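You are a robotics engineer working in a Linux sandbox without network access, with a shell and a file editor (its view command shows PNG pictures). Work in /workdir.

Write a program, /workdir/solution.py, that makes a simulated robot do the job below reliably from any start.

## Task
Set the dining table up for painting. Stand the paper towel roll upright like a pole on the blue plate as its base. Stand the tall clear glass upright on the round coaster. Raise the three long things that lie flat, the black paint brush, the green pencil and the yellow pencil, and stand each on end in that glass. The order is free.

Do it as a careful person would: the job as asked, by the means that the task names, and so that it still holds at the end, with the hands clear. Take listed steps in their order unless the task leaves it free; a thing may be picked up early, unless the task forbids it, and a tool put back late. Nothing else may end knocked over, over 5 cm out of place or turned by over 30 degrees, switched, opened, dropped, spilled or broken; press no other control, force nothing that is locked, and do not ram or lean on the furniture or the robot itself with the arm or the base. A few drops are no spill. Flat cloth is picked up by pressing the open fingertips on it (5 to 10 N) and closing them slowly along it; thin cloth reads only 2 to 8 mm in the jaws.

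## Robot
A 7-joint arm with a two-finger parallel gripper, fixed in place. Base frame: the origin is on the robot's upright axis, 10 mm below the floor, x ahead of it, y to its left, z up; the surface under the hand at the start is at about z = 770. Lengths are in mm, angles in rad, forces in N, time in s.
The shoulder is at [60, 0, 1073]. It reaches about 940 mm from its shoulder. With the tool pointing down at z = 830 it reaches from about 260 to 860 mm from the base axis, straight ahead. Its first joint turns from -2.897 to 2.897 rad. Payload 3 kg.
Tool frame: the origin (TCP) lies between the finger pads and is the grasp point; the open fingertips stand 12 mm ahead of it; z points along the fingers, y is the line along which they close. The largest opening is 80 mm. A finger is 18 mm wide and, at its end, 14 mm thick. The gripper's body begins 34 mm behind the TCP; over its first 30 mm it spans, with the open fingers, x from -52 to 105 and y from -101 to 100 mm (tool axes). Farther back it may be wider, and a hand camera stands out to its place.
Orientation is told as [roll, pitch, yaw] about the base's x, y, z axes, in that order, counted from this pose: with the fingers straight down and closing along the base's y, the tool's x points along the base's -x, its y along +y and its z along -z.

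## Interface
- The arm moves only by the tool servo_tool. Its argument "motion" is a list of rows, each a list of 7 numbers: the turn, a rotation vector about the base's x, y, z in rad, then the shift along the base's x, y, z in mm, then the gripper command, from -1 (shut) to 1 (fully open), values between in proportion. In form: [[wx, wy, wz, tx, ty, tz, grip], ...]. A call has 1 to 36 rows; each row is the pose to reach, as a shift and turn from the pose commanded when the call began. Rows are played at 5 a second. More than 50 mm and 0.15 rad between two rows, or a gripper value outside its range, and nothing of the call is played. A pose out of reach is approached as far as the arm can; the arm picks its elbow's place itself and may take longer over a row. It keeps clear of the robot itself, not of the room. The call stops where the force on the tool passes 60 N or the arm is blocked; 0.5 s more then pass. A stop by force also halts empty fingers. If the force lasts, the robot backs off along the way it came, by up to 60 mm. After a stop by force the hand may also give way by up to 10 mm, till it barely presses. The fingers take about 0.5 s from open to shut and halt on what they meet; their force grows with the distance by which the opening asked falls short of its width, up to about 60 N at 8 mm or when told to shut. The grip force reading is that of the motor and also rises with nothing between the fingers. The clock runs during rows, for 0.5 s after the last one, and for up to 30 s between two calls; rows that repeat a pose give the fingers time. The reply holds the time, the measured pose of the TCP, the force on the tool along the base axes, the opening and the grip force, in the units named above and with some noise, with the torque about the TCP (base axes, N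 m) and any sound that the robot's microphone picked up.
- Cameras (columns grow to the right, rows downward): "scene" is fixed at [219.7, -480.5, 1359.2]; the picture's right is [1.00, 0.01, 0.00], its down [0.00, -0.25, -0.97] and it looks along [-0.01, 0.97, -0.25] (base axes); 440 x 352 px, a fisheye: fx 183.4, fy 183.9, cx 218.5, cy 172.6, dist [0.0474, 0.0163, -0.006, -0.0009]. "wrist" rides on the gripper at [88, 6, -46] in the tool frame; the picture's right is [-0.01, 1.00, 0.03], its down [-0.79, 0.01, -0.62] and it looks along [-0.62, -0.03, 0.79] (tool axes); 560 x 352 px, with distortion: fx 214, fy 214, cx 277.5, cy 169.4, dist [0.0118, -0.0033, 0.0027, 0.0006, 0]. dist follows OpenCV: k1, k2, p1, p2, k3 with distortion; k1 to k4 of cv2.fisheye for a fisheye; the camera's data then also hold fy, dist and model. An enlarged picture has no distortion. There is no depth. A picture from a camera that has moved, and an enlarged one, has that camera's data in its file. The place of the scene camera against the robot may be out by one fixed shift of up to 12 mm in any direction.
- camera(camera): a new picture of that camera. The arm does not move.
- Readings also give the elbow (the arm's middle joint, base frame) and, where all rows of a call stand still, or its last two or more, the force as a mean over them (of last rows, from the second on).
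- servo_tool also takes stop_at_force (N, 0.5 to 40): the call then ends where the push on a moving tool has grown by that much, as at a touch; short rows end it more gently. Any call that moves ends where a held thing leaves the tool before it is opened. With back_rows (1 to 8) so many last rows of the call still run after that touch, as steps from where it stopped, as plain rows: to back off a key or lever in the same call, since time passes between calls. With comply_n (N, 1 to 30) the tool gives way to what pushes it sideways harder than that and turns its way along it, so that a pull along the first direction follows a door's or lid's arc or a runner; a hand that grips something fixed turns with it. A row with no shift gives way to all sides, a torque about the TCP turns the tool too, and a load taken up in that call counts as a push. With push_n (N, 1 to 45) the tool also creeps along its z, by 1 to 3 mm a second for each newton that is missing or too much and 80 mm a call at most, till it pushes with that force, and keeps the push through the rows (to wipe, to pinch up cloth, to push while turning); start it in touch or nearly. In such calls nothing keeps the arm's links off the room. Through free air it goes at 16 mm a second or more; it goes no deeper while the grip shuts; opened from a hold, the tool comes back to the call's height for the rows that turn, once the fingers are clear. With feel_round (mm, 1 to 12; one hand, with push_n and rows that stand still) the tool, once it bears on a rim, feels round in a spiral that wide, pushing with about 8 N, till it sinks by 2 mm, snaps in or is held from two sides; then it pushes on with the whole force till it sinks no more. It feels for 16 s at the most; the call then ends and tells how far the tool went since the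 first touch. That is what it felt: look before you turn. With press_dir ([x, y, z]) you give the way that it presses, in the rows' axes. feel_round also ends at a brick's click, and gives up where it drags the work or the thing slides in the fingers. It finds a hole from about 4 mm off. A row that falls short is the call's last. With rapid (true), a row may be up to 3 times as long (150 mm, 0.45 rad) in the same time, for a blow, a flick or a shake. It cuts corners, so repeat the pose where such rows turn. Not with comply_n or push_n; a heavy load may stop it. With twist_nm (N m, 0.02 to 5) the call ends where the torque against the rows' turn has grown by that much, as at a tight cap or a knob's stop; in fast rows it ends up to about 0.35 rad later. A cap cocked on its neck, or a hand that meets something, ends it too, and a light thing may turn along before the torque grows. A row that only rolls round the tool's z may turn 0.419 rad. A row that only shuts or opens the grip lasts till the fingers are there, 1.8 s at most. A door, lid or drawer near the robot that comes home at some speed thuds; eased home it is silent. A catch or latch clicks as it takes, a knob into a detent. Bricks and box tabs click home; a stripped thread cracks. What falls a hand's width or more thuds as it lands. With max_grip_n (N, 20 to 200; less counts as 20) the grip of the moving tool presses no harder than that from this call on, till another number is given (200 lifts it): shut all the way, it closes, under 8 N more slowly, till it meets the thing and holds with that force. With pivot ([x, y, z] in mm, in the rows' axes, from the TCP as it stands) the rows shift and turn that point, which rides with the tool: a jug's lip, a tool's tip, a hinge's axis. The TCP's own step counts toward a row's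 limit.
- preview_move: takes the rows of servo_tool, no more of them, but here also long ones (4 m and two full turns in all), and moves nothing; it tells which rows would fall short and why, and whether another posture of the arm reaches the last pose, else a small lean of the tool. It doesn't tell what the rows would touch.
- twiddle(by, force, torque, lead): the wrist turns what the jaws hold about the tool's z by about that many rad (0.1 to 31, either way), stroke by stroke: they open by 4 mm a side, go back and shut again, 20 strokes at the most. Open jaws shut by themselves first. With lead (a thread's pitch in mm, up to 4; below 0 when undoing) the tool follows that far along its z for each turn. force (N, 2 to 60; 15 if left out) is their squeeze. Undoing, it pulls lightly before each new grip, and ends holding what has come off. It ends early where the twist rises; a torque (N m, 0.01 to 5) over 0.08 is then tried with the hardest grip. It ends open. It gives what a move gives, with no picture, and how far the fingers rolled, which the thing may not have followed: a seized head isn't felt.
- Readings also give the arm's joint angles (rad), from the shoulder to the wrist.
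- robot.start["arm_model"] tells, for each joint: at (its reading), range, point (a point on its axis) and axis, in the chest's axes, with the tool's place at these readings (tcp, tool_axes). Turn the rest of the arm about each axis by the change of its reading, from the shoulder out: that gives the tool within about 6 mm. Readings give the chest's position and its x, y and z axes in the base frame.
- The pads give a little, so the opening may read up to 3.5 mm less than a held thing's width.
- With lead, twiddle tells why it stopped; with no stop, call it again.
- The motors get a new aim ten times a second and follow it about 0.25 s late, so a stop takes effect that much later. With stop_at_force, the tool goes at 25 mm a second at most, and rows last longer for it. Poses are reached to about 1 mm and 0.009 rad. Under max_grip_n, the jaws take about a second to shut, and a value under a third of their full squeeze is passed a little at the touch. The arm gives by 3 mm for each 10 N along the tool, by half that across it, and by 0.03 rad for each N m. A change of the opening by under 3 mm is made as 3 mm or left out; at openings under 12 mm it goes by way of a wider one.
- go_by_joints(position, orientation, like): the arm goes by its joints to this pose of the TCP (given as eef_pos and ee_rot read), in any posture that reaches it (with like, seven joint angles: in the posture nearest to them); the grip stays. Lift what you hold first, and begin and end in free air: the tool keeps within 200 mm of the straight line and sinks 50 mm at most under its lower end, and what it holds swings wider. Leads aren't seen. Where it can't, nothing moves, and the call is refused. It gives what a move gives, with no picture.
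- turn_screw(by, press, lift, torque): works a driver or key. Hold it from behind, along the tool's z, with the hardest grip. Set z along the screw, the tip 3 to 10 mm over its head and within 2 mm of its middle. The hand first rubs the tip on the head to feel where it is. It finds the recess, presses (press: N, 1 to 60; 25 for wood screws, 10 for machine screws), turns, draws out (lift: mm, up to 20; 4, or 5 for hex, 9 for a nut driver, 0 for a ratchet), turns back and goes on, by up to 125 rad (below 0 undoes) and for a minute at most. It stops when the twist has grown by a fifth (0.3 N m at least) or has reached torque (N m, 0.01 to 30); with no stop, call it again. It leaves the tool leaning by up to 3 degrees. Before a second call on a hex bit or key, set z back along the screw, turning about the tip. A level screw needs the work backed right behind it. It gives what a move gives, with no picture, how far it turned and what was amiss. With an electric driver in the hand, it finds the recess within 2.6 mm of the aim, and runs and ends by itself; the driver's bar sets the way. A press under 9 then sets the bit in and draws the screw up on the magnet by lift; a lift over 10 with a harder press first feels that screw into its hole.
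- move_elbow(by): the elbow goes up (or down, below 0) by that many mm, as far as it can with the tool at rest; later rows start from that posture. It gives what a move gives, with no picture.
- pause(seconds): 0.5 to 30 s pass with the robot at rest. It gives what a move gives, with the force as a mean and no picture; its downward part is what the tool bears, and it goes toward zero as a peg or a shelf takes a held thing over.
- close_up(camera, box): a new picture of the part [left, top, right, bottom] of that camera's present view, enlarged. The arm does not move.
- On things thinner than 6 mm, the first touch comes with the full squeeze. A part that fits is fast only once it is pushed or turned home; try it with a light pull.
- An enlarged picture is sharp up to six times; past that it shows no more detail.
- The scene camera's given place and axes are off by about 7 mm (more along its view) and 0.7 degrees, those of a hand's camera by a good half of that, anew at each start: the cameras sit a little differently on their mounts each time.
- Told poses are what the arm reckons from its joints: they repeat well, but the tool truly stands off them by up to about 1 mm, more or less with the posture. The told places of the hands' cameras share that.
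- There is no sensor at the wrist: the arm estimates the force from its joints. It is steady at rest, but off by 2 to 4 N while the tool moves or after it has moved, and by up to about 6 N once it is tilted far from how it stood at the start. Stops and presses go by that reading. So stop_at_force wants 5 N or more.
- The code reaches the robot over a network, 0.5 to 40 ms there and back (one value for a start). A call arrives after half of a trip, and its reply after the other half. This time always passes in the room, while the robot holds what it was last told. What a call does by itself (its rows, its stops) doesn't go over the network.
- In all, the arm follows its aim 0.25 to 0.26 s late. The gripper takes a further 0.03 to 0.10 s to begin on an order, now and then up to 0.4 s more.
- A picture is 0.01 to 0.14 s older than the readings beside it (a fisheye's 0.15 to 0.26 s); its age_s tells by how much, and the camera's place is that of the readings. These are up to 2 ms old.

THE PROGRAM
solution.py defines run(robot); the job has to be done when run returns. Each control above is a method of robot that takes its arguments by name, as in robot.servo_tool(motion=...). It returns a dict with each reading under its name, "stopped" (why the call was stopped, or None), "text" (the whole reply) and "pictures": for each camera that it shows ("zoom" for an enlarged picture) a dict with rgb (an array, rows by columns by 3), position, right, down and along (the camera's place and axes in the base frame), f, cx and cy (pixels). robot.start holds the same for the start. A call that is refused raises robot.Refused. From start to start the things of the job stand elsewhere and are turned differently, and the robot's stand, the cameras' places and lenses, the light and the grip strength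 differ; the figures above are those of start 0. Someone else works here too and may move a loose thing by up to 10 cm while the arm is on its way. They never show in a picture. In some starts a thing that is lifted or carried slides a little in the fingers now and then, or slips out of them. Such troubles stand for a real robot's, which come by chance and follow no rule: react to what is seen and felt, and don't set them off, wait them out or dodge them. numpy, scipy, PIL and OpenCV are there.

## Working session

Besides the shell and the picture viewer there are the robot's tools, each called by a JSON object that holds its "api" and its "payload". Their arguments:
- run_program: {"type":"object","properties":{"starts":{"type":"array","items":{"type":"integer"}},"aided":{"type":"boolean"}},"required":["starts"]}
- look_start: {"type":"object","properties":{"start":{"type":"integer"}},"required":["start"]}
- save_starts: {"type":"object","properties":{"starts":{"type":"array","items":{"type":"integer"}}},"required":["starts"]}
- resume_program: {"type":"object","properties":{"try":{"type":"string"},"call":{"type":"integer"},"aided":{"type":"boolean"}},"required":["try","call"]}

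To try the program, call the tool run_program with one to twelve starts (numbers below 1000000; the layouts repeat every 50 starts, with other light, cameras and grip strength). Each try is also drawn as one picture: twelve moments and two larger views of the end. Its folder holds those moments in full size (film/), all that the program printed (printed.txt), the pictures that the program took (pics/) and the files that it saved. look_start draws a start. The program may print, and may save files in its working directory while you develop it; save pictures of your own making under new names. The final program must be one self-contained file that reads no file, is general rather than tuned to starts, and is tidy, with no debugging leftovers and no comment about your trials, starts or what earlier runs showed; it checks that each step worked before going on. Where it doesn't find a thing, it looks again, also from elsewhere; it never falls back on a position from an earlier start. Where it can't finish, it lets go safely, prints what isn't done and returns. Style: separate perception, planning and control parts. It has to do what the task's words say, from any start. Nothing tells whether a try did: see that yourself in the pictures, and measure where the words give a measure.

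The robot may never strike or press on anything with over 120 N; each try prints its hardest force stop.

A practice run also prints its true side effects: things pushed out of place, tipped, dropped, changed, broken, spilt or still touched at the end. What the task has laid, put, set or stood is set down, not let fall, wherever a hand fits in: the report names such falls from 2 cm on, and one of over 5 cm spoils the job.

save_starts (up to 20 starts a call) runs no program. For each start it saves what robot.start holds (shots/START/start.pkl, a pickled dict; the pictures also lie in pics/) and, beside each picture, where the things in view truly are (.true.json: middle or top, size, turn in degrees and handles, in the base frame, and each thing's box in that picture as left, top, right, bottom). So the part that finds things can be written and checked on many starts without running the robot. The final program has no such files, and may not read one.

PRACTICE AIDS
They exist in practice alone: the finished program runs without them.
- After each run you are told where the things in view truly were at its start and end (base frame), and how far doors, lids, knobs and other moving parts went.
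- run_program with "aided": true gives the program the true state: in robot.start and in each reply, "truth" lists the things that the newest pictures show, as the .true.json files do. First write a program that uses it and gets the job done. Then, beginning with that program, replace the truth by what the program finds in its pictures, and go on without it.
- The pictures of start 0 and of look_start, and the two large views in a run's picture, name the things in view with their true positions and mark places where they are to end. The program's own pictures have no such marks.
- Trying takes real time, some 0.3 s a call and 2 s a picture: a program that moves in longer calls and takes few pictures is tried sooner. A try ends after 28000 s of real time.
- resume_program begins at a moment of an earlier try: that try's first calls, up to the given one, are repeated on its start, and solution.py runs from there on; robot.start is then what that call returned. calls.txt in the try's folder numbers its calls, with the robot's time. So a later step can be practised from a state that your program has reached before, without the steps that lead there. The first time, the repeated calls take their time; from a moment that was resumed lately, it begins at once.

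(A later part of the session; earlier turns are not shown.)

```bash
cd /workdir && ls && ls dev src runs && cat src/1_head.py
```

```text
dev
mont.py
pics
runs
shots
solution.py
src
start0
tab.py
tab2.py
v
dev:
aided.py
base0.py
d1.py
e1.py
e2.py
e3.py
e4.py
g.py
inhand.py
kin0.py
lay.py
lg.py
mock.py
off.py
rec.py
t_mock.py
t_plan.py

runs:
002_start1
005_start1
006_start0
007_start18
008_start18
009_start18
011_start26
011_start36
012_start0
012_start1
012_start12
012_start2
012_start27
012_start3
012_start34
012_start42
012_start5
012_start6
012_start8
012_start9

src:
1_head.py
3_planning.py
4_control.py
"""Set the dining table up for painting.

The towel roll goes onto the plate, the glass onto the coaster, and the two pencils and the
brush are stood in the glass.  Lengths are in mm, angles in rad, forces in N.

Parts: the things and geometry, perception, planning, control, the job.
"""
import heapq
import itertools
from dataclasses import dataclass, field, replace
from typing import NamedTuple

import cv2
import numpy as np
from scipy import ndimage, optimize
from scipy.spatial.transform import Rotation

# ======================================================================================
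# The things and geometry
# ======================================================================================

ROLL, PLATE, GLASS, COASTER = "towel roll", "plate", "glass", "coaster"
BRUSH, GREEN, YELLOW = "brush", "green pencil", "yellow pencil"
PENCILS = (GREEN, YELLOW)
STICKS = (GREEN, YELLOW, BRUSH)
BASE_OF = {ROLL: PLATE, GLASS: COASTER}

RADIUS = {ROLL: 75.0, PLATE: 100.0, GLASS: 35.0, COASTER: 48.0}
HEIGHT = {ROLL: 279.0, PLATE: 25.0, GLASS: 140.0, COASTER: 7.0,
          BRUSH: 17.0, GREEN: 7.6, YELLOW: 7.6}
LENGTH = {BRUSH: 220.0, GREEN: 172.0, YELLOW: 172.0}
SEAT = {PLATE: 14.0, COASTER: 7.0}      # height at which a base carries its load
CORE_RADIUS = 19.0                      # of the roll's card tube
GLASS_FLOOR = 9.0                       # thickness of the glass's bottom
# The brush's half width along its length, from the bristles' end to the handle's end.
BRUSH_OUTLINE = np.array([[-110, 25], [-20, 25.5], [-5, 23], [10, 15], [25, 8.5], [35, 7.5],
                          [55, 10], [80, 13], [97, 12], [106, 8], [110, 2]], float)

UP = np.array([0.0, 0.0, 1.0])
SHOULDER = np.array([60.0, 0.0, 1073.0])


def turn(vector):
    """Rotation matrix of a rotation vector."""
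    return Rotation.from_rotvec(vector).as_matrix()


def turn_between(start, end):
    """Rotation vector, in base axes, that takes the axes `start` to `end`."""
    return Rotation.from_matrix(end @ np.swapaxes(start, -1, -2)).as_rotvec()


def level(heading):
    """Horizontal unit vector."""
    return np.array([np.cos(heading), np.sin(heading), 0.0])


def at_height(xy, z):
    return np.array([xy[0], xy[1], z], float)


def bearing(xy):
    """Direction in which the shoulder sees a place."""
    return float(np.arctan2(xy[1] - SHOULDER[1], xy[0] - SHOULDER[0]))


def wrapped(angle):
    return (angle + np.pi) % (2 * np.pi) - np.pi


def distance(a, b):
    """Horizontal distance."""
    return float(np.hypot(a[0] - b[0], a[1] - b[1]))


def hand_axes(heading, tilt, bank=0.0):
    """Tool axes with the fingers down and the camera on the side of `heading`; then the
    fingers lean towards `heading` by `tilt` and to its left by `bank`."""
    return (turn([0, 0, heading]) @ turn([bank, 0, 0]) @ turn([0, -tilt, 0])
            @ np.diag([1.0, -1.0, -1.0]))


class Pose(NamedTuple):
    """A place and axes (the columns of R) in the base frame."""
    p: np.ndarray
    R: np.ndarray

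    def shifted(self, by):
        return Pose(self.p + by, self.R)

    def raised(self, by):
        return self.shifted(by * UP)

    def to_base(self, points):
        return np.asarray(points) @ self.R.T + self.p

    def to_own(self, points):
        return (np.asarray(points) - self.p) @ self.R


def steps_along(poses, stride, swing):
    """Poses along the straight legs from poses[0] on, at most `stride` and `swing` apart."""
    steps = []
    for a, b in zip(poses, poses[1:]):
        shift, twist = b.p - a.p, turn_between(a.R, b.R)
        count = int(np.ceil(max(np.linalg.norm(shift) / stride,
                                np.linalg.norm(twist) / swing, 1e-6)))
        steps += [Pose(a.p + shift * k / count, turn(twist * k / count) @ a.R)
                  for k in range(1, count + 1)]
    return steps


@dataclass
class Thing:
    """Where a thing is: its middle, its foot's height over the table and, for a lying one,
    its direction (for the brush, towards the handle's end)."""
    xy: np.ndarray
    heading: float = 0.0
    foot: float = 0.0


@dataclass
class World:
    """What is known of the table and the things on it."""
    table: float
    things: dict = field(default_factory=dict)
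    standing: dict = field(default_factory=dict)   # ends of the sticks, from the glass's foot
    outline: np.ndarray = None                     # of the part of the table top that was seen

    def foot_of(self, name):
        thing = self.things[name]
        return at_height(thing.xy, self.table + thing.foot)

    def top_of(self, name):
        return self.foot_of(name) + HEIGHT[name] * UP

    def on_base(self, name):
        """The roll or the glass as it will stand on its base."""
        base = BASE_OF[name]
        return Thing(self.things[base].xy, foot=SEAT[base])

    def with_placed(self, name):
        return replace(self, things={**self.things, name: self.on_base(name)})

    def inside_table(self, xy):
        """How far a place lies inside the table's edge."""
        return cv2.pointPolygonTest(self.outline, (float(xy[0]), float(xy[1])), True)


class Trouble(Exception):
    """A step did not go as planned."""
```

```bash
cd /workdir && cat src/3_planning.py
```

```text
# ======================================================================================
# Planning
# ======================================================================================

HEADROOM = 770.0        # the arm stays this near the table top, under the lamp
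HEADINGS = np.arange(24) * np.pi / 12
NO_LOAD = np.zeros((0, 4))
OPENING = {ROLL: 76.0, GLASS: 80.0, BRUSH: 72.0, GREEN: 26.0, YELLOW: 26.0}
HOLD_FROM_MIDDLE = {BRUSH: 52.0, GREEN: 68.0, YELLOW: 68.0}
STICK_TILTS = (0.1, 0.3, 0.5, 0.7)
STICK_HOVER = 60.0


class Kinematics:
    """Forward and inverse kinematics of the arm, for many postures at once."""

    def __init__(self, start):
        model = start["arm_model"]
        chest, origin = np.array(start["chest axes"]).T, np.array(start["chest position"])
        self.zero = np.array(model["at"])
        self.low, self.high = np.array(model["range"]).T
        self.low[1] = max(self.low[1], -1.0)     # the elbow stays off the mast behind it
        self.low[3] = max(self.low[3], 0.55)     # and is never quite stretched
        self.high[3] = min(self.high[3], 2.82)   # or quite folded
        self.points = np.array(model["point"]) @ chest.T + origin
        axes = np.array(model["axis"]) @ chest.T
        self.axes = axes / np.linalg.norm(axes, axis=1, keepdims=True)
        self.tcp = chest @ np.array(model["tcp"]) + origin
        self.tool = Rotation.from_matrix(chest @ np.array(model["tool_axes"]).T).as_matrix()
        self.skew = np.array([np.cross(np.eye(3), axis) for axis in self.axes])

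    def forward(self, joints):
        """TCPs, tool axes, and a point on and the direction of each joint's axis."""
        angles = (np.atleast_2d(joints) - self.zero)[:, :, None, None]
        R, t = np.tile(np.eye(3), (len(angles), 1, 1)), np.zeros((len(angles), 3))
        points, axes = [], []
        for i, K in enumerate(self.skew):
            points.append(R @ self.points[i] + t)
            axes.append(R @ self.axes[i])
            R = R @ (np.eye(3) + np.sin(angles[:, i]) * K + (1 - np.cos(angles[:, i])) * (K @ K))
            t = points[-1] - R @ self.points[i]
        return R @ self.tcp + t, R @ self.tool, np.stack(points, 1), np.stack(axes, 1)

    def pose(self, joints):
        p, R, _, _ = self.forward(joints)
        return Pose(p[0], R[0])

    def inverse(self, p, R, joints, rounds, relax=0):
        """Postures for the poses, from the seeds `joints`, and whether they reach them.
        In the first `relax` rounds the spare freedom moves towards an easy posture."""
        q = np.array(np.atleast_2d(joints), float)
        for done in range(rounds + 1):
            tcp, tool, points, axes = self.forward(q)
            error = np.concatenate([(p - tcp) / 500, turn_between(tool, R)], 1)
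            if done == rounds:
                break
            Jt = np.concatenate([np.cross(axes, tcp[:, None] - points) / 500, axes], 2)
            J = Jt.transpose(0, 2, 1)
            pull = np.zeros_like(q)
            if done < relax:
                pull = np.clip(0.03 / (q - self.low) ** 2 - 0.03 / (self.high - q) ** 2, -.3, .3)
                pull[:, 2] -= 0.3 * q[:, 2]
            wanted = error[..., None] - J @ pull[..., None]
            step = pull + (Jt @ np.linalg.solve(J @ Jt + 5e-4 * np.eye(6), wanted))[..., 0]
            step *= 0.4 / np.maximum(np.abs(step).max(1, keepdims=True), 0.4)
            q = np.clip(q + step, self.low + 0.07, self.high - 0.07)
        return q, np.linalg.norm(error, axis=1) < 2e-3

    def strain(self, q):
        """How awkward postures are."""
        margin = np.minimum(q - self.low, self.high - q)
        return ((0.12 / np.maximum(margin, 0.02)).sum(-1)
                + 0.3 * np.abs(q[..., 2]) + 0.1 * np.abs(q[..., 4]))


def hand_balls(opening):
    """Balls (x, y, z, radius in the tool frame) that fill out the hand and the wrist."""
    balls = [(0, y, -53, 20) for y in np.linspace(-84, 84, 7)]
    balls += [(0, y, -80, 29) for y in np.linspace(-76, 76, 5)]
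    for side in (-1, 1):
        balls += [(0, side * (opening / 2 + 7), 3, 10), (0, side * (opening / 2 + 17), -22, 12),
                  (-8, side * 90, -44, 12), (8, side * 90, -44, 12),
                  (-41, side * 12, -57, 15), (-41, side * 12, -74, 15), (0, side * 65, -118, 28)]
    balls += [(93, 0, -61, 25), (55, 0, -82, 13)]
    balls += [(0, 0, -130, 48), (0, 0, -180, 50), (0, 0, -228, 50)]
    return np.array(balls, float)


def balls_along(a, b, radius):
    """Balls that fill out a rod."""
    count = int(np.linalg.norm(b - a) / max(radius, 12.0)) + 2
    return np.column_stack([np.linspace(a, b, count), np.full(count, radius)])


class Obstacles:
    """The room round the arm: the table top, the headroom and upright columns for the things."""

    def __init__(self, world, without=()):
        self.table = world.table
        columns = [(SHOULDER[0], SHOULDER[1], 110.0, SHOULDER[2] + 60)]
        for name, thing in world.things.items():
            if name in without:
                continue
            top = world.top_of(name)
            if name == BRUSH:
                columns += [(*(top + s * level(thing.heading))[:2],
                             np.interp(s, *BRUSH_OUTLINE.T) + 2, top[2])
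                            for s in np.linspace(-100, 100, 13)]
            elif name in PENCILS:
                columns += [(*(top + s * level(thing.heading))[:2], 5.0, top[2])
                            for s in np.linspace(-82, 82, 15)]
            else:
                columns.append((*top[:2], RADIUS[name] + (6 if name == ROLL else 1), top[2]))
        if GLASS not in without and GLASS in world.things:
            for name, ends in world.standing.items():
                top = world.foot_of(GLASS) + ends[1]
                columns.append((*top[:2], 35.0 if name == BRUSH else 15.0, top[2]))
        self.columns = np.array(columns)

    def gap_to_things(self, centres, radii, columns=None):
        """Least gap of each set of balls (sets x balls x 3)."""
        x, y, radius, top = (self.columns if columns is None else columns).T
        across = np.hypot(centres[..., 0, None] - x, centres[..., 1, None] - y) - radius
        above = centres[..., 2, None] - top
        gaps = (np.hypot(np.maximum(across, 0), np.maximum(above, 0))
                + np.minimum(np.maximum(across, above), 0))
        return (gaps.min(-1) - radii).min(-1)

    def gap_to_room(self, centres, radii):
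        z = centres[..., 2] - self.table
        return (np.minimum(z, HEADROOM + 30 - z) - radii).min(-1)

    def hand_gap(self, p, R, balls, near_table=False):
        centres = balls[:, :3] @ np.swapaxes(R, -1, -2) + p[:, None]
        gap = self.gap_to_things(centres, balls[:, 3])
        return gap if near_table else np.minimum(gap, self.gap_to_room(centres, balls[:, 3]))

    def arm_gap(self, points, axes):
        elbow, wrist, along, across = points[:, 3], points[:, 5], axes[:, 4], axes[:, 5]
        centres = np.stack([elbow, wrist - 290 * along, wrist - 200 * along,
                            wrist - 110 * along + 55 * across, wrist + 70 * across, wrist], 1)
        radii = np.array([105.0, 80.0, 75.0, 60.0, 62.0, 62.0])
        gap = self.gap_to_room(centres, radii)
        if len(self.columns) > 1:
            gap = np.minimum(gap, self.gap_to_things(centres, radii, self.columns[1:]))
        return gap

    def column_gap(self, xy, radius, foot_z):
        """Least sideways gap of a carried upright column to what it does not pass over."""
        x, y, other, _ = self.columns[self.columns[:, 3] > foot_z - 6].T
        return (np.hypot(xy[..., 0, None] - x, xy[..., 1, None] - y) - other - radius).min()

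    def hidden(self, eye, targets):
        """Whether a thing stands between the eye and any of the targets."""
        rays = targets[:, None] + np.linspace(0.1, 1, 16)[:, None] * (eye - targets)[:, None]
        return bool(self.gap_to_things(rays, 0.0).min() < 0)


@dataclass
class Move:
    """Straight legs through `poses`; `joints` is the posture at the first of them."""
    poses: list
    cost: float = 0.0
    heading: float = 0.0
    tilt: float = 0.0
    side: int = 0
    back: float = 0.0
    joints: np.ndarray = None


def crowding(gap, roomy=35.0):
    """Cost of passing something by the gap."""
    return np.where(gap < 3.0, np.inf, 4.0 * np.clip(1 - gap / roomy, 0, 1) ** 2)


def stacked(poses):
    return np.array([pose.p for pose in poses]), np.array([pose.R for pose in poses])


def stick_grasp(table, middle, heading, tilt, back):
    """The hand astride a lying stick, `back` from its middle, the fingertips on the table."""
    rise = 12.0 * np.cos(tilt) + 9.0 * np.sin(tilt)
    return Pose(at_height(middle, table + rise) - back * level(heading), hand_axes(heading, tilt))


def column_grasp(name, top, heading, tilt, side):
    """The hand on the roll's wall, one finger in its core, or across the glass's rim."""
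    R = hand_axes(heading, tilt)
    if name == ROLL:
        depth = np.interp(abs(tilt), [0, 0.35, 0.6], [16, 12, 7])
        return Pose(top - side * 48.5 * R[:, 1] - depth * UP, R)
    depth = np.interp(abs(tilt), [0, 0.35, 0.6, 0.8], [20, 17, 11, 7])
    return Pose(top - depth * UP, R)


class Planner:
    """Chooses grasps, viewpoints and ways that the arm reaches without touching anything."""

    def __init__(self, kinematics, camera_mount):
        self.kin = kinematics
        self.mount = camera_mount
        self.random = np.random.default_rng(0)

    # ---- judging moves -------------------------------------------------------------------

    def ranked(self, moves, obstacles, balls, near=(), near_table=False):
        """The moves that can be made, with their postures, the cheapest first."""
        if not moves:
            return []
        stages = [stacked([move.poses[k] for move in moves]) for k in range(len(moves[0].poses))]
        gap = np.min([obstacles.hand_gap(p, R, balls, near_table) for p, R in stages], 0)
        cost = np.array([move.cost for move in moves]) + crowding(gap)
        p, R = stages[-1]
        in_reach = np.linalg.norm(p - 210 * R[:, :, 2] - SHOULDER, axis=1) < 810
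        seeds = np.array([(0, 0.3, 0, 1.8, q5, 0.9, q7)
                          for q5 in (-1.3, 0, 1.3) for q7 in (-2.6, 0.8)])
        owner = np.repeat(np.flatnonzero(in_reach & np.isfinite(cost)), len(seeds))
        if not len(owner):
            return []
        q = np.tile(seeds, (len(owner) // len(seeds), 1))
        q[:, 0] = [bearing(place) for place in p[owner]]
        worst = np.zeros(len(q))
        for k, (p, R) in enumerate(reversed(stages)):
            q, reached = self.kin.inverse(p[owner], R[owner], q, *((8, 0) if k else (36, 26)))
            _, _, points, axes = self.kin.forward(q)
            here = self.kin.strain(q) + crowding(obstacles.arm_gap(points, axes))
            worst = np.maximum(worst, np.where(reached, here, np.inf))
        total = cost[owner] + worst
        for posture in near:
            total += 0.12 * np.abs(q - posture).max(1)
        best = {}
        for i in np.argsort(total):
            if np.isfinite(total[i]) and owner[i] not in best:
                best[owner[i]] = replace(moves[owner[i]], cost=float(total[i]), joints=q[i])
        return list(best.values())

    def tracked(self, joints, poses, obstacles):
        """Posture after straight legs through the poses, or None if the arm can't follow."""
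        q = np.atleast_2d(joints)
        for pose in steps_along(poses, 40.0, 0.2):
            q, reached = self.kin.inverse(pose.p, pose.R, q, 6)
            _, _, points, axes = self.kin.forward(q)
            if not reached[0] or obstacles.arm_gap(points, axes)[0] < 0:
                return None
        return q[0]

    # ---- ways through free air -----------------------------------------------------------

    def _gaps(self, postures, obstacles, balls):
        p, R, points, axes = self.kin.forward(postures)
        return np.minimum(obstacles.hand_gap(p, R, balls), obstacles.arm_gap(points, axes))

    def _detours(self, joints):
        """Postures above the given one, and with the arm drawn in."""
        pose = self.kin.pose(joints)
        inwards = np.sign(480 - distance(pose.p, SHOULDER)) * level(bearing(pose.p))
        places = np.array([pose.p + up * UP + back * inwards for up, back in
                           ((40, 0), (100, 0), (180, 40), (60, 120), (280, 120))])
        q, _ = self.kin.inverse(places, pose.R, np.tile(joints, (len(places), 1)), 10)
        folded = np.array([bearing(pose.p), -0.2, 0, 2.0, 0, 1.2, joints[6]])
        return [*q, folded, np.concatenate([folded[:4], joints[4:]]),
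                joints - [0, 0.3, 0, 0.2, 0, 0, 0]]

    def way(self, start, goal, obstacles, balls):
        """Postures that lead from start to goal, joined by straight lines in joint space."""
        nodes = np.array([start, goal, *self._detours(start), *self._detours(goal)])
        for margin, extra in ((50.0, 0), (35.0, 18), (20.0, 0), (8.0, 18)):
            scattered = nodes[:extra] + self.random.normal(0, 0.3, (extra, 7))
            nodes = np.vstack([nodes, scattered])
            nodes[2:] = np.clip(nodes[2:], self.kin.low + 0.1, self.kin.high - 0.1)
            path = self._shortest(nodes, margin, obstacles, balls)
            if path:
                return [q for a, b in zip(path, path[1:])
                        for q in self._short_hops(nodes[a], nodes[b])]
        return None

    def _shortest(self, nodes, margin, obstacles, balls):
        """Numbers of the nodes on the shortest way from node 0 to node 1 that keeps the margin
        (or, near those two, the gap that they have)."""
        at_node = self._gaps(nodes, obstacles, balls)
        usable = {1, *np.flatnonzero(at_node > margin)}
        needed = np.minimum(margin, at_node - 3)
        queue = [(0.0, [0])]
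        while queue:
            length, path = heapq.heappop(queue)
            here = path[-1]
            if len(path) > 1:
                if here not in usable:
                    continue
                before = path[-2]
                count = int(np.abs(nodes[here] - nodes[before]).max() / 0.03) + 3
                gaps = self._gaps(np.linspace(nodes[before], nodes[here], count), obstacles, balls)
                if (gaps < np.interp(np.linspace(0, 1, count), [0, 0.4, 0.6, 1],
                                     [needed[before], margin, margin, needed[here]])).any():
                    continue
            if here == 1:
                return path
            usable.discard(here)
            for other in usable:
                hop = 0.7 + np.linalg.norm(nodes[other] - nodes[here])
                heapq.heappush(queue, (length + hop, path + [other]))
        return None

    def _short_hops(self, a, b):
        """Cuts a joint move into hops in which the TCP keeps near the straight line."""
        p = self.kin.forward(np.linspace(a, b, 15))[0]
        bulge = np.linalg.norm(p - np.linspace(p[0], p[-1], 15), axis=1).max()
        if bulge < 160 and p[:, 2].min() > min(p[0, 2], p[-1, 2]) - 35:
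            return [b]
        return self._short_hops(a, (a + b) / 2) + self._short_hops((a + b) / 2, b)

    # ---- viewpoints ----------------------------------------------------------------------

    def view_pose(self, target, heading, tilt, reach, aside=0.0):
        """The pose from which the camera sees the target `reach` away, `aside` off its axis."""
        ray = self.mount.R @ np.array([np.sin(aside), -0.1, np.cos(aside)])
        R = hand_axes(heading, tilt)
        return Pose(target - R @ (self.mount.p + reach * ray / np.linalg.norm(ray)), R)

    def overview(self, world, direction, joints):
        """High views from near the robot outwards."""
        place = at_height(SHOULDER + 400 * level(direction), world.table + 450)
        moves = [Move([Pose(place, hand_axes(direction + np.pi, 0.2))])]
        return self.ranked(moves, Obstacles(world), hand_balls(80), [joints])

    def cross_view(self, world, direction, heading, joints):
        """High views of the table in `direction`, with the hand turned to about `heading`."""
        moves = []
        for out, off, tilt in itertools.product((520, 600), (-0.3, 0, 0.3), (0.45, 0.7)):
            target = at_height(SHOULDER + out * level(direction), world.table)
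            moves.append(Move([self.view_pose(target, heading + off, tilt, 500)], abs(off)))
        return self.ranked(moves, Obstacles(world), hand_balls(80), [joints])

    def viewpoints(self, world, name, target, size, reach, near, load=NO_LOAD, unlike=()):
        """Clear views of a round patch from as steeply above as may be, from other sides
        than the camera places `unlike`."""
        obstacles = Obstacles(world)
        screens = Obstacles(world, without=set(world.things) - {ROLL, GLASS} | {name})
        patch = np.array([target + size * level(a) for a in HEADINGS[::3]] + [target])
        moves = []
        for heading, tilt, aside, farther in itertools.product(
                HEADINGS[::2], (-0.15, 0.15, 0.45, 0.7), (-0.5, 0.5) if len(load) else (0.0,),
                (1.0, 1.35)):
            pose = self.view_pose(target, heading, tilt, reach * farther, aside)
            eye = pose.to_base(self.mount.p)
            slant = np.arctan2(distance(eye, target), eye[2] - target[2])
            cost = 2.0 * slant ** 2 + 2.0 * (farther - 1) + 4.0 * screens.hidden(eye, patch)
            cost += sum(6.0 * max(0.0, 1 - distance(eye, old) / (0.5 * reach)) for old in unlike)
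            moves.append(Move([pose], cost))
        balls = np.vstack([hand_balls(80), load]) + [0, 0, 0, 30]
        return self.ranked(moves, obstacles, balls, near)

    # ---- the roll and the glass ----------------------------------------------------------

    def column_moves(self, world, name, thing, holds, hover, near=()):
        """Ways down onto the roll or glass standing as `thing`, for holds (tilt, side)."""
        top = at_height(thing.xy, world.table + thing.foot + HEIGHT[name])
        easiest = 0.15 if name == ROLL else 0.3
        moves = []
        for heading, (tilt, side) in itertools.product(HEADINGS, holds):
            grasp = column_grasp(name, top, heading, tilt, side)
            moves.append(Move([grasp.raised(hover), grasp], 4.0 * (tilt - easiest) ** 2,
                              heading, tilt, side))
        return self.ranked(moves, Obstacles(world, without=[name]),
                           hand_balls(OPENING[name]), near)

    def column_pick(self, world, name, goal, joints):
        """A grasp of the roll or glass from which it can be carried to `goal`, or None."""
        tilts = (0.0, 0.15, 0.3, 0.42, 0.52, 0.6) if name == ROLL else (0.1, 0.3, 0.45, 0.6, 0.8)
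        holds = list(itertools.product(tilts, (-1, 1) if name == ROLL else (0,)))
        picks = self.column_moves(world, name, world.things[name], holds, 65.0, [joints])
        places = self.column_moves(world, name, goal, holds, 50.0)
        pairs = sorted(((pick.cost + place.cost + 0.4 * abs(pick.joints[6] - place.joints[6]), i)
                        for i, pick in enumerate(picks) for place in places
                        if (pick.tilt, pick.side) == (place.tilt, place.side)))
        for i in list(dict.fromkeys(i for _, i in pairs))[:8]:
            pick = picks[i]
            held = self.tracked(pick.joints, pick.poses, Obstacles(world, without=[name]))
            if held is None:
                continue
            carry = self.column_carry(world, name, goal, pick, pick.poses[-1], held)
            if carry:
                return replace(pick, cost=pick.cost + carry.cost)
        return None

    def column_carry(self, world, name, goal, hold, start, joints):
        """A low way for the held roll or glass to just above `goal`, or None."""
        obstacles = Obstacles(world, without=[name])
        balls = hand_balls(OPENING[name])
        axis = np.array([0.0, hold.side * 48.5, 0.0])
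        origin = start.to_base(axis)[:2]
        middle, span = (origin + goal.xy) / 2, distance(origin, goal.xy)
        vias = [middle] + [middle + radius * level(angle)[:2]
                           for radius in (60, 130, 210, 300) for angle in HEADINGS[::2]]
        lifts = (33.0, 165.0) if name == ROLL else (16.0, 25.0, 34.0)
        options = []
        for place in self.column_moves(world, name, goal, [(hold.tilt, hold.side)], 50.0)[:12]:
            end = place.poses[-1]
            swing = turn_between(start.R, end.R)
            halfway = turn(swing / 2) @ start.R
            for lift, via in itertools.product(lifts, vias):
                z = end.p[2] - goal.foot + lift
                poses = [start, Pose(at_height(start.p, z), start.R),
                         Pose(at_height(via, z) - halfway @ axis, halfway),
                         Pose(at_height(end.p, z), end.R)]
                detour = distance(origin, via) + distance(via, goal.xy) - span
                cost = place.cost + 0.4 * np.linalg.norm(swing) + detour / 150 + lift / 30
                options.append((cost, lift, replace(place, poses=poses)))
        best = None
        for cost, lift, move in sorted(options, key=lambda option: option[0]):
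            if best and cost >= best.cost:
                break
            p, R = stacked(steps_along(move.poses[1:], 15.0, 0.1))
            column = (p + R @ axis)[:, :2]
            room = obstacles.column_gap(column, RADIUS[name] + 3, world.table + lift)
            cost += float(crowding(obstacles.hand_gap(p, R, balls).min()) + crowding(room + 3))
            if (cost < (best.cost if best else np.inf)
                    and self.tracked(joints, move.poses, obstacles) is not None):
                best = replace(move, cost=cost)
        return best

    # ---- the long things -----------------------------------------------------------------

    def _stick_grasps(self, world, name, thing, holds, near=()):
        """Ways down onto a stick lying as `thing`, for holds (flip, tilt, way back from its
        middle); the fingers lean along the stick."""
        moves = []
        for flip, tilt, back in holds:
            heading = thing.heading + flip
            grasp = stick_grasp(world.table, thing.xy, heading, tilt, back)
            moves.append(Move([grasp.raised(STICK_HOVER), grasp.raised(35), grasp],
                              2.0 * (tilt - 0.4) ** 2, heading, tilt, back=back))
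        return self.ranked(moves, Obstacles(world, without=[name]), hand_balls(OPENING[name]),
                           near, near_table=True)

    def stick_pick(self, world, name, joints):
        """A grasp near the end that will be the top and that suits the glass, or None."""
        flips = (0.0,) if name == BRUSH else (0.0, np.pi)
        holds = itertools.product(flips, STICK_TILTS, [HOLD_FROM_MIDDLE[name]])
        picks = self._stick_grasps(world, name, world.things[name], holds, [joints])
        options = []
        for pick in picks[:4]:
            insertions = self.insertions(world, name, pick.tilt)
            if insertions:
                options.append(replace(pick, cost=pick.cost + insertions[0].cost))
        return min(options, key=lambda move: move.cost, default=None)

    def free_spots(self, world, name, radius):
        """Bare places of the table within easy reach, those nearest to the thing first."""
        obstacles, old = Obstacles(world, without=[name]), world.things[name].xy
        spots = [(SHOULDER + r * level(bearing(old) + angle))[:2]
                 for r in range(430, 720, 70) for angle in np.arange(-1.2, 1.21, 0.12)]
        spots = [xy for xy in spots if world.inside_table(xy) > radius
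                 and obstacles.column_gap(xy, radius, world.table) > 10]
        return sorted(spots, key=lambda xy: distance(xy, old))

    def stick_shift(self, world, final, name, joints):
        """A grasp anywhere along a hemmed-in stick, a way to lay it down and where it then
        lies, such that it can be picked up in the world `final`; or None."""
        backs = (-80.0, -50.0, 50.0, 80.0) if name == BRUSH else (-60.0, -30.0, 0.0, 30.0, 60.0)
        thing = world.things[name]
        grasps = self._stick_grasps(world, name, thing,
                                    itertools.product((0.0, np.pi), STICK_TILTS, backs), [joints])
        if not grasps:
            return None
        grasp = min(grasps, key=lambda move: move.cost + abs(move.back) / 100)
        hold = (grasp.heading - thing.heading, grasp.tilt, grasp.back)
        for xy in self.free_spots(world, name, LENGTH[name] / 2 + 10)[:25]:
            laid = Thing(xy, bearing(xy))
            pick = self.stick_pick(replace(final, things={**final.things, name: laid}),
                                   name, joints)
            downs = pick and self._stick_grasps(world, name, laid, [hold], [grasp.joints])
            if downs and pick.cost < 4 and downs[0].cost < 3:
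                return grasp, downs[0], laid
        return None

    def rake(self, world, name, joints):
        """A way to draw a stick that lies crosswise out of reach nearer, or None."""
        thing = world.things[name]
        heading = min((thing.heading + np.pi / 2, thing.heading - np.pi / 2),
                      key=lambda angle: abs(wrapped(angle - bearing(thing.xy))))
        beyond = 45.0 if name == BRUSH else 24.0
        moves = []
        for tilt, pull in itertools.product((0.2, 0.35, 0.5, 0.65), (70.0, 110.0)):
            down = stick_grasp(world.table, thing.xy, heading, tilt, -beyond)
            drawn = down.shifted(-pull * level(heading))
            moves.append(Move([down.raised(STICK_HOVER), down, drawn],
                              4.0 * tilt - pull / 100, heading, tilt))
        moves = self.ranked(moves, Obstacles(world, without=[name]), hand_balls(80), [joints],
                            near_table=True)
        return moves[0] if moves else None

    def insertions(self, world, name, tilt, headings=HEADINGS):
        """Ways to lower a stick, grasped with `tilt`, down the middle of the glass."""
        below = LENGTH[name] / 2 + HOLD_FROM_MIDDLE[name]
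        moves = []
        for heading in headings:
            R = hand_axes(heading, tilt - np.pi / 2)
            end = Pose(world.foot_of(GLASS) + (GLASS_FLOOR + below) * UP + 10 * level(heading), R)
            far, away = -30 * level(heading), -75 * R[:, 2]
            moves.append(Move([end.raised(190), end.raised(160).shifted(far), end.raised(80),
                               end.shifted(away), end.shifted(far)], 0.0, heading, tilt))
        return self.ranked(moves, Obstacles(world, without=[GLASS]), hand_balls(OPENING[name]))
```

```bash
cd /workdir && cat src/4_control.py && cat dev/aided.py
```

```text
# ======================================================================================
# Control
# ======================================================================================

TOOL_AT_ZERO = np.diag([-1.0, 1.0, -1.0])


def floats(values):
    return [float(value) for value in values]


def tool_pose(reading):
    R = Rotation.from_euler("xyz", reading["ee_rot"]).as_matrix() @ TOOL_AT_ZERO
    return Pose(np.array(reading["eef_pos"], float), R)


class Arm:
    """Moves the hand and the fingers and keeps the last readings."""

    def __init__(self, robot):
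        self.robot = robot
        self.kin = Kinematics(robot.start)
        self.reading = robot.start
        self.aim = self.pose            # the commanded pose, from which rows count
        self.opening = self.width       # the commanded opening

    @property
    def pose(self):
        return tool_pose(self.reading)

    @property
    def joints(self):
        return np.array(self.reading["joint angles"], float)

    @property
    def width(self):
        return float(self.reading["gripper_width"])

    def _play(self, poses, **options):
        """Plays one row for each pose; True if none of them was cut short."""
        grip = float(np.clip(self.opening / 40 - 1, -1, 1))
        for first in range(0, len(poses), 36):
            part = poses[first:first + 36]
            rows = [floats([*turn_between(self.aim.R, pose.R), *(pose.p - self.aim.p), grip])
                    for pose in part]
            try:
                self.reading = self.robot.servo_tool(motion=rows, **options)
            except self.robot.Refused as refusal:
                raise Trouble(f"a move was refused: {refusal}") from refusal
            if not self._arrived(part[-1]):
                return False
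        return True

    def _arrived(self, goal):
        pose = self.pose
        arrived = (not self.reading["stopped"] and np.linalg.norm(pose.p - goal.p) < 5
                   and np.linalg.norm(turn_between(pose.R, goal.R)) < 0.04)
        kept_axes = np.linalg.norm(turn_between(pose.R, goal.R)) < 0.015
        self.aim = goal if arrived else Pose(pose.p, goal.R if kept_axes else pose.R)
        return arrived

    def follow(self, *poses, speed=150.0, **options):
        """Straight legs through the poses, at `speed` mm/s; True if the last was reached."""
        return self._play(steps_along([self.aim, *poses], speed / 5, 0.1), **options)

    def feel(self, *poses, speed=20.0, force=6.0):
        """Goes slowly through the poses; True if it met something on the way."""
        return not self.follow(*poses, speed=speed, stop_at_force=force)

    def touch_down(self, goal, spare):
        """Goes to `goal` and up to `spare` below it till it bears on something.  Returns how
        high over `goal` it did, or None.  An early stop has to come twice to count."""
        stopped_at = None
        for _ in range(4):
            if not self.feel(goal.raised(-spare), speed=15.0, force=5.0):
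                return None
            height = self.pose.p[2] - goal.p[2]
            if height < 2.5 or (stopped_at is not None and stopped_at - height < 2.0):
                break
            stopped_at = height
            self.follow(self.aim.raised(3))
        return float(height)

    def open_to(self, opening):
        if opening != self.opening:
            self.opening = opening
            self._play([self.aim] * 2)

    def grip(self, force):
        self.opening = 0.0
        self._play([self.aim] * 3, max_grip_n=force)

    def swing_to(self, joints):
        """One move in joint space; True if it arrived."""
        goal = self.kin.pose(joints)
        angles = Rotation.from_matrix(goal.R @ TOOL_AT_ZERO).as_euler("xyz")
        try:
            self.reading = self.robot.go_by_joints(
                position=floats(goal.p), orientation=floats(angles), like=floats(joints))
        except self.robot.Refused:
            return self.follow(*map(self.kin.pose, np.linspace(self.joints, joints, 12)[1:]))
        return self._arrived(goal)


NAMES={'paper towel roll':ROLL,'waffle plate':PLATE,'water glass':GLASS,'coaster':COASTER,'paint brush':BRUSH}
_out=open('dbg.txt','w')
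def dbg(*a): print(*a,file=_out,flush=True)
class Job:
    def __init__(s,robot):
        s.robot=robot; s.arm=Arm(robot); c=robot.start['pictures']['wrist']; tool=s.arm.pose; s.cam=c
        s.mount=Pose(tool.to_own(c['position']),tool.R.T@np.column_stack([c['right'],c['down'],c['along']]))
        s.plan=Planner(s.arm.kin,s.mount); s.world=World(762.); s.T={}; s.load=NO_LOAD; s.note(robot.start); s.heading=None
    def note(s,r):
        pens=[t for t in r['truth'] if t['name']=='pencil']
        for t in r['truth']:
            if t['name'] in NAMES: s.T[NAMES[t['name']]]=t
        if len(pens)==2: s.T[GREEN],s.T[YELLOW]=pens
        elif pens and GREEN in s.T:
            n=min(PENCILS,key=lambda n:np.linalg.norm(np.array(s.T[n]['centre'])-pens[0]['centre']))
            if np.linalg.norm(np.array(s.T[n]['centre'])-pens[0]['centre'])<110: s.T[n]=pens[0]
    def take(s,name):
        t=s.T[name]; old=s.world.things.get(name)
        s.world.things[name]=new=Thing(np.array(t['centre'][:2]),np.radians(t['yaw'])+(np.pi if name==BRUSH else 0),max(0,t['centre'][2]-HEIGHT[name]/2-s.world.table))
        return distance(old.xy,new.xy) if old else 0
    def shot(s,pts=None):
        r=s.robot.camera(camera='wrist'); s.note(r)
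        if pts is not None:
            c=r['pictures']['wrist']; d=np.array(pts)-c['position']; z=d@c['along']
            u=c['cx']+c['f']*(d@c['right'])/z; v=c['cy']+c['f']*(d@c['down'])/z
            b=[int(max(0,u.min())),int(max(0,v.min())),int(min(560,u.max())),int(min(352,v.max()))]
            if b[2]>b[0]+10 and b[3]>b[1]+10: s.note(s.robot.close_up(camera='wrist',box=b))
    def tiles(s):
        for x,y in itertools.product((0,270),(0,170)): s.note(s.robot.close_up(camera='wrist',box=[x,y,x+290,y+182]))
    def travel(s,moves):
        for m in moves[:5]:
            way=s.plan.way(s.arm.joints,m.joints,Obstacles(s.world),np.vstack([hand_balls(s.arm.width),s.load]))
            if way is not None:
                for q in way:
                    if not s.arm.swing_to(q): raise Trouble('swing stopped %s'%s.arm.reading['stopped'])
                return m
        raise Trouble('no way')
    def locate(s,name,near=()):
        size={ROLL:85,PLATE:115,GLASS:60,COASTER:70}.get(name,125); c=s.world.top_of(name)
        reach={ROLL:200,GLASS:220}.get(name,330)
        s.travel(s.plan.viewpoints(s.world,name,c,size*.8,reach,[s.arm.joints,*near],s.load))
        s.shot([c+size*level(a) for a in HEADINGS]); return s.take(name)
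    def survey(s):
        ds=np.radians([-70,-35,0,35,70])
        if bearing(s.arm.pose.p)>0: ds=ds[::-1]
        for d in ds:
            s.travel(s.plan.overview(s.world,d,s.arm.joints)); s.tiles()
        s.world.table=min(t['foot_top_z'][0] for t in s.T.values())
        s.note(s.robot.camera(camera='scene'))
        for n in s.T: s.take(n)
        s.world.outline=cv2.convexHull(np.array([t.xy+90*level(a)[:2] for t in s.world.things.values() for a in HEADINGS],np.float32))
        b=bearing(np.mean([t.xy for t in s.world.things.values()],0)); c=at_height(SHOULDER+520*level(b),s.world.table)
        for h,t in ((b-np.pi/2,0.15),(b,0.7)):
            s.travel(s.plan.cross_view(s.world,b,h,s.arm.joints)); s.tiles()
            s.shot()
        for n in s.T: s.take(n)
    def column(s,name):
        arm,w=s.arm,s.world; base=BASE_OF[name]
        s.locate(base); s.locate(name)
        pick=s.plan.column_pick(w,name,w.on_base(name),arm.joints)
        if not pick: raise Trouble('no pick')
        arm.open_to(OPENING[name]); s.travel([pick]); s.shot()
        if s.take(name)>3: raise Trouble('moved at hover')
        g=pick.poses[-1]; arm.follow(g.raised(40))
        if arm.feel(g): dbg('met',arm.pose.p-g.p)
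        arm.grip(35); dbg(name,'width',arm.width,pick.tilt)
        carry=s.plan.column_carry(w,name,w.on_base(name),pick,arm.aim,arm.joints)
        s.shot()
        if not (arm.follow(carry.poses[1],speed=50) and arm.follow(*carry.poses[2:],speed=100)): raise Trouble('carry stopped %s'%arm.reading['stopped'])
        s.shot(); s.note(s.robot.camera(camera='scene'))
        if s.take(base)>3:
            dbg('base moved'); carry=s.plan.column_carry(w,name,w.on_base(name),pick,arm.aim,arm.joints); arm.follow(*carry.poses[1:],speed=100); s.shot()
        end=column_grasp(name,w.with_placed(name).top_of(name),carry.heading,pick.tilt,pick.side)
        dbg('touch',arm.touch_down(end,8)); arm.open_to(OPENING[name]); arm.follow(arm.aim.raised(60),speed=60)
        s.shot(); s.take(name); s.locate(name); dbg(name,'off',distance(w.things[name].xy,w.things[base].xy),s.T[name]['tilt'])
    def grab(s,name,pick):
        arm=s.arm
        arm.open_to(OPENING[name]); s.travel([pick]); s.shot()
        if s.take(name)>3: raise Trouble('moved at hover')
        g=pick.poses[-1]; arm.follow(g.raised(22)); dbg(name,'touch',arm.touch_down(g,8),pick.tilt); arm.follow(arm.aim.raised(0.4))
        arm.grip(50); dbg('width',arm.width); s.shot()
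        c=s.world.foot_of(name)+HEIGHT[name]/2*UP; d=level(pick.heading)*LENGTH[name]/2
        ends=arm.pose.to_own([c+d,c-d]); s.load=balls_along(*ends,26 if name==BRUSH else 5); del s.world.things[name]
        if not arm.follow(g.raised(STICK_HOVER),speed=80) or arm.width<3: raise Trouble('lift stopped %s'%arm.reading['stopped'])
        return ends
    def free(s,name,final):
        arm=s.arm
        s.locate(name); sh=s.plan.stick_shift(s.world,final,name,arm.joints)
        if sh:
            dbg('shift',name); s.grab(name,sh[0]); s.travel([sh[1]]); arm.follow(sh[1].poses[-1].raised(20)); arm.touch_down(sh[1].poses[-1],8); arm.open_to(OPENING[name]); s.load=NO_LOAD
            s.world.things[name]=sh[2]
        else:
            m=s.plan.rake(s.world,name,arm.joints); dbg('rake',name,m.tilt); arm.open_to(80); s.travel([m]); arm.follow(m.poses[1].raised(20)); arm.touch_down(m.poses[1],8); arm.follow(arm.aim.raised(1.5))
            dbg(arm.feel(arm.aim.shifted(m.poses[2].p-m.poses[1].p),force=12,speed=25),arm.reading['contact_force'])
            s.shot(); dbg(s.take(name))
        arm.follow(arm.aim.raised(STICK_HOVER))
    def stick(s,name):
        arm,w=s.arm,s.world
        if not s.plan.stick_pick(w,name,arm.joints): s.free(name,w)
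        s.locate(name,[s.plan.stick_pick(w,name,arm.joints).joints])
        pick=s.plan.stick_pick(w,name,arm.joints); ends=s.grab(name,pick)
        ins=s.heading is not None and s.plan.insertions(w,name,pick.tilt,[s.heading]) or s.plan.insertions(w,name,pick.tilt)
        s.locate(GLASS,[ins[0].joints])
        m=s.travel(s.plan.insertions(w,name,pick.tilt,[ins[0].heading])); 
        if s.heading is None: s.heading=m.heading
        s.shot()
        for y in (0,160): s.note(s.robot.close_up(camera='wrist',box=[130,y,430,y+190]))
        k={GREEN:-1,YELLOW:1,BRUSH:0}[name]; h=level(s.heading)
        low=k*16*h+GLASS_FLOOR*UP; rim=k*27*h+140*UP; ax=(rim-low)/np.linalg.norm(rim-low)
        R=turn(np.cross(UP,ax))@m.poses[0].R
        end=Pose(w.foot_of(GLASS)+low-R@ends[0],R)
        arm.follow(end.raised(165),end.raised(140),speed=80)
        met=arm.feel(end.raised(10),speed=25); t=arm.touch_down(end,8); dbg(name,'met',met,'touch',t,arm.reading['stopped'])
        arm.follow(arm.aim.raised(0.5)); s.shot()
        arm.open_to(66 if name==BRUSH else 22); s.load=NO_LOAD; w.standing[name]=np.array([low,low+ax*LENGTH[name]])
        arm.follow(arm.aim.shifted(-75*R[:,2]),speed=60); s.shot()
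        arm.open_to(80); s.locate(GLASS)
        for n in w.standing: t=s.T[n]; dbg('   ',n,np.round(turn([0,0,-s.heading])@(t['centre']-w.foot_of(GLASS))),t['tilt'])
def run(robot):
    j=Job(robot); j.survey()
    final=j.world.with_placed(ROLL).with_placed(GLASS)
    for n in STICKS:
        if not j.plan.stick_pick(final,n,j.arm.joints) and distance(j.world.things[n].xy,SHOULDER)<750: j.free(n,final)
    for n in (ROLL,GLASS,*STICKS):
        for k in range(3):
            try:
                (j.stick if n in STICKS else j.column)(n); break
            except Trouble as e:
                print(n,'TROUBLE',e); dbg(n,'TROUBLE',e); j.shot(); j.arm.open_to(80); j.load=NO_LOAD; j.arm.follow(j.arm.aim.raised(60)); j.shot(); j.note(robot.camera(camera='scene')); j.take(n); dbg(j.T[n])
```

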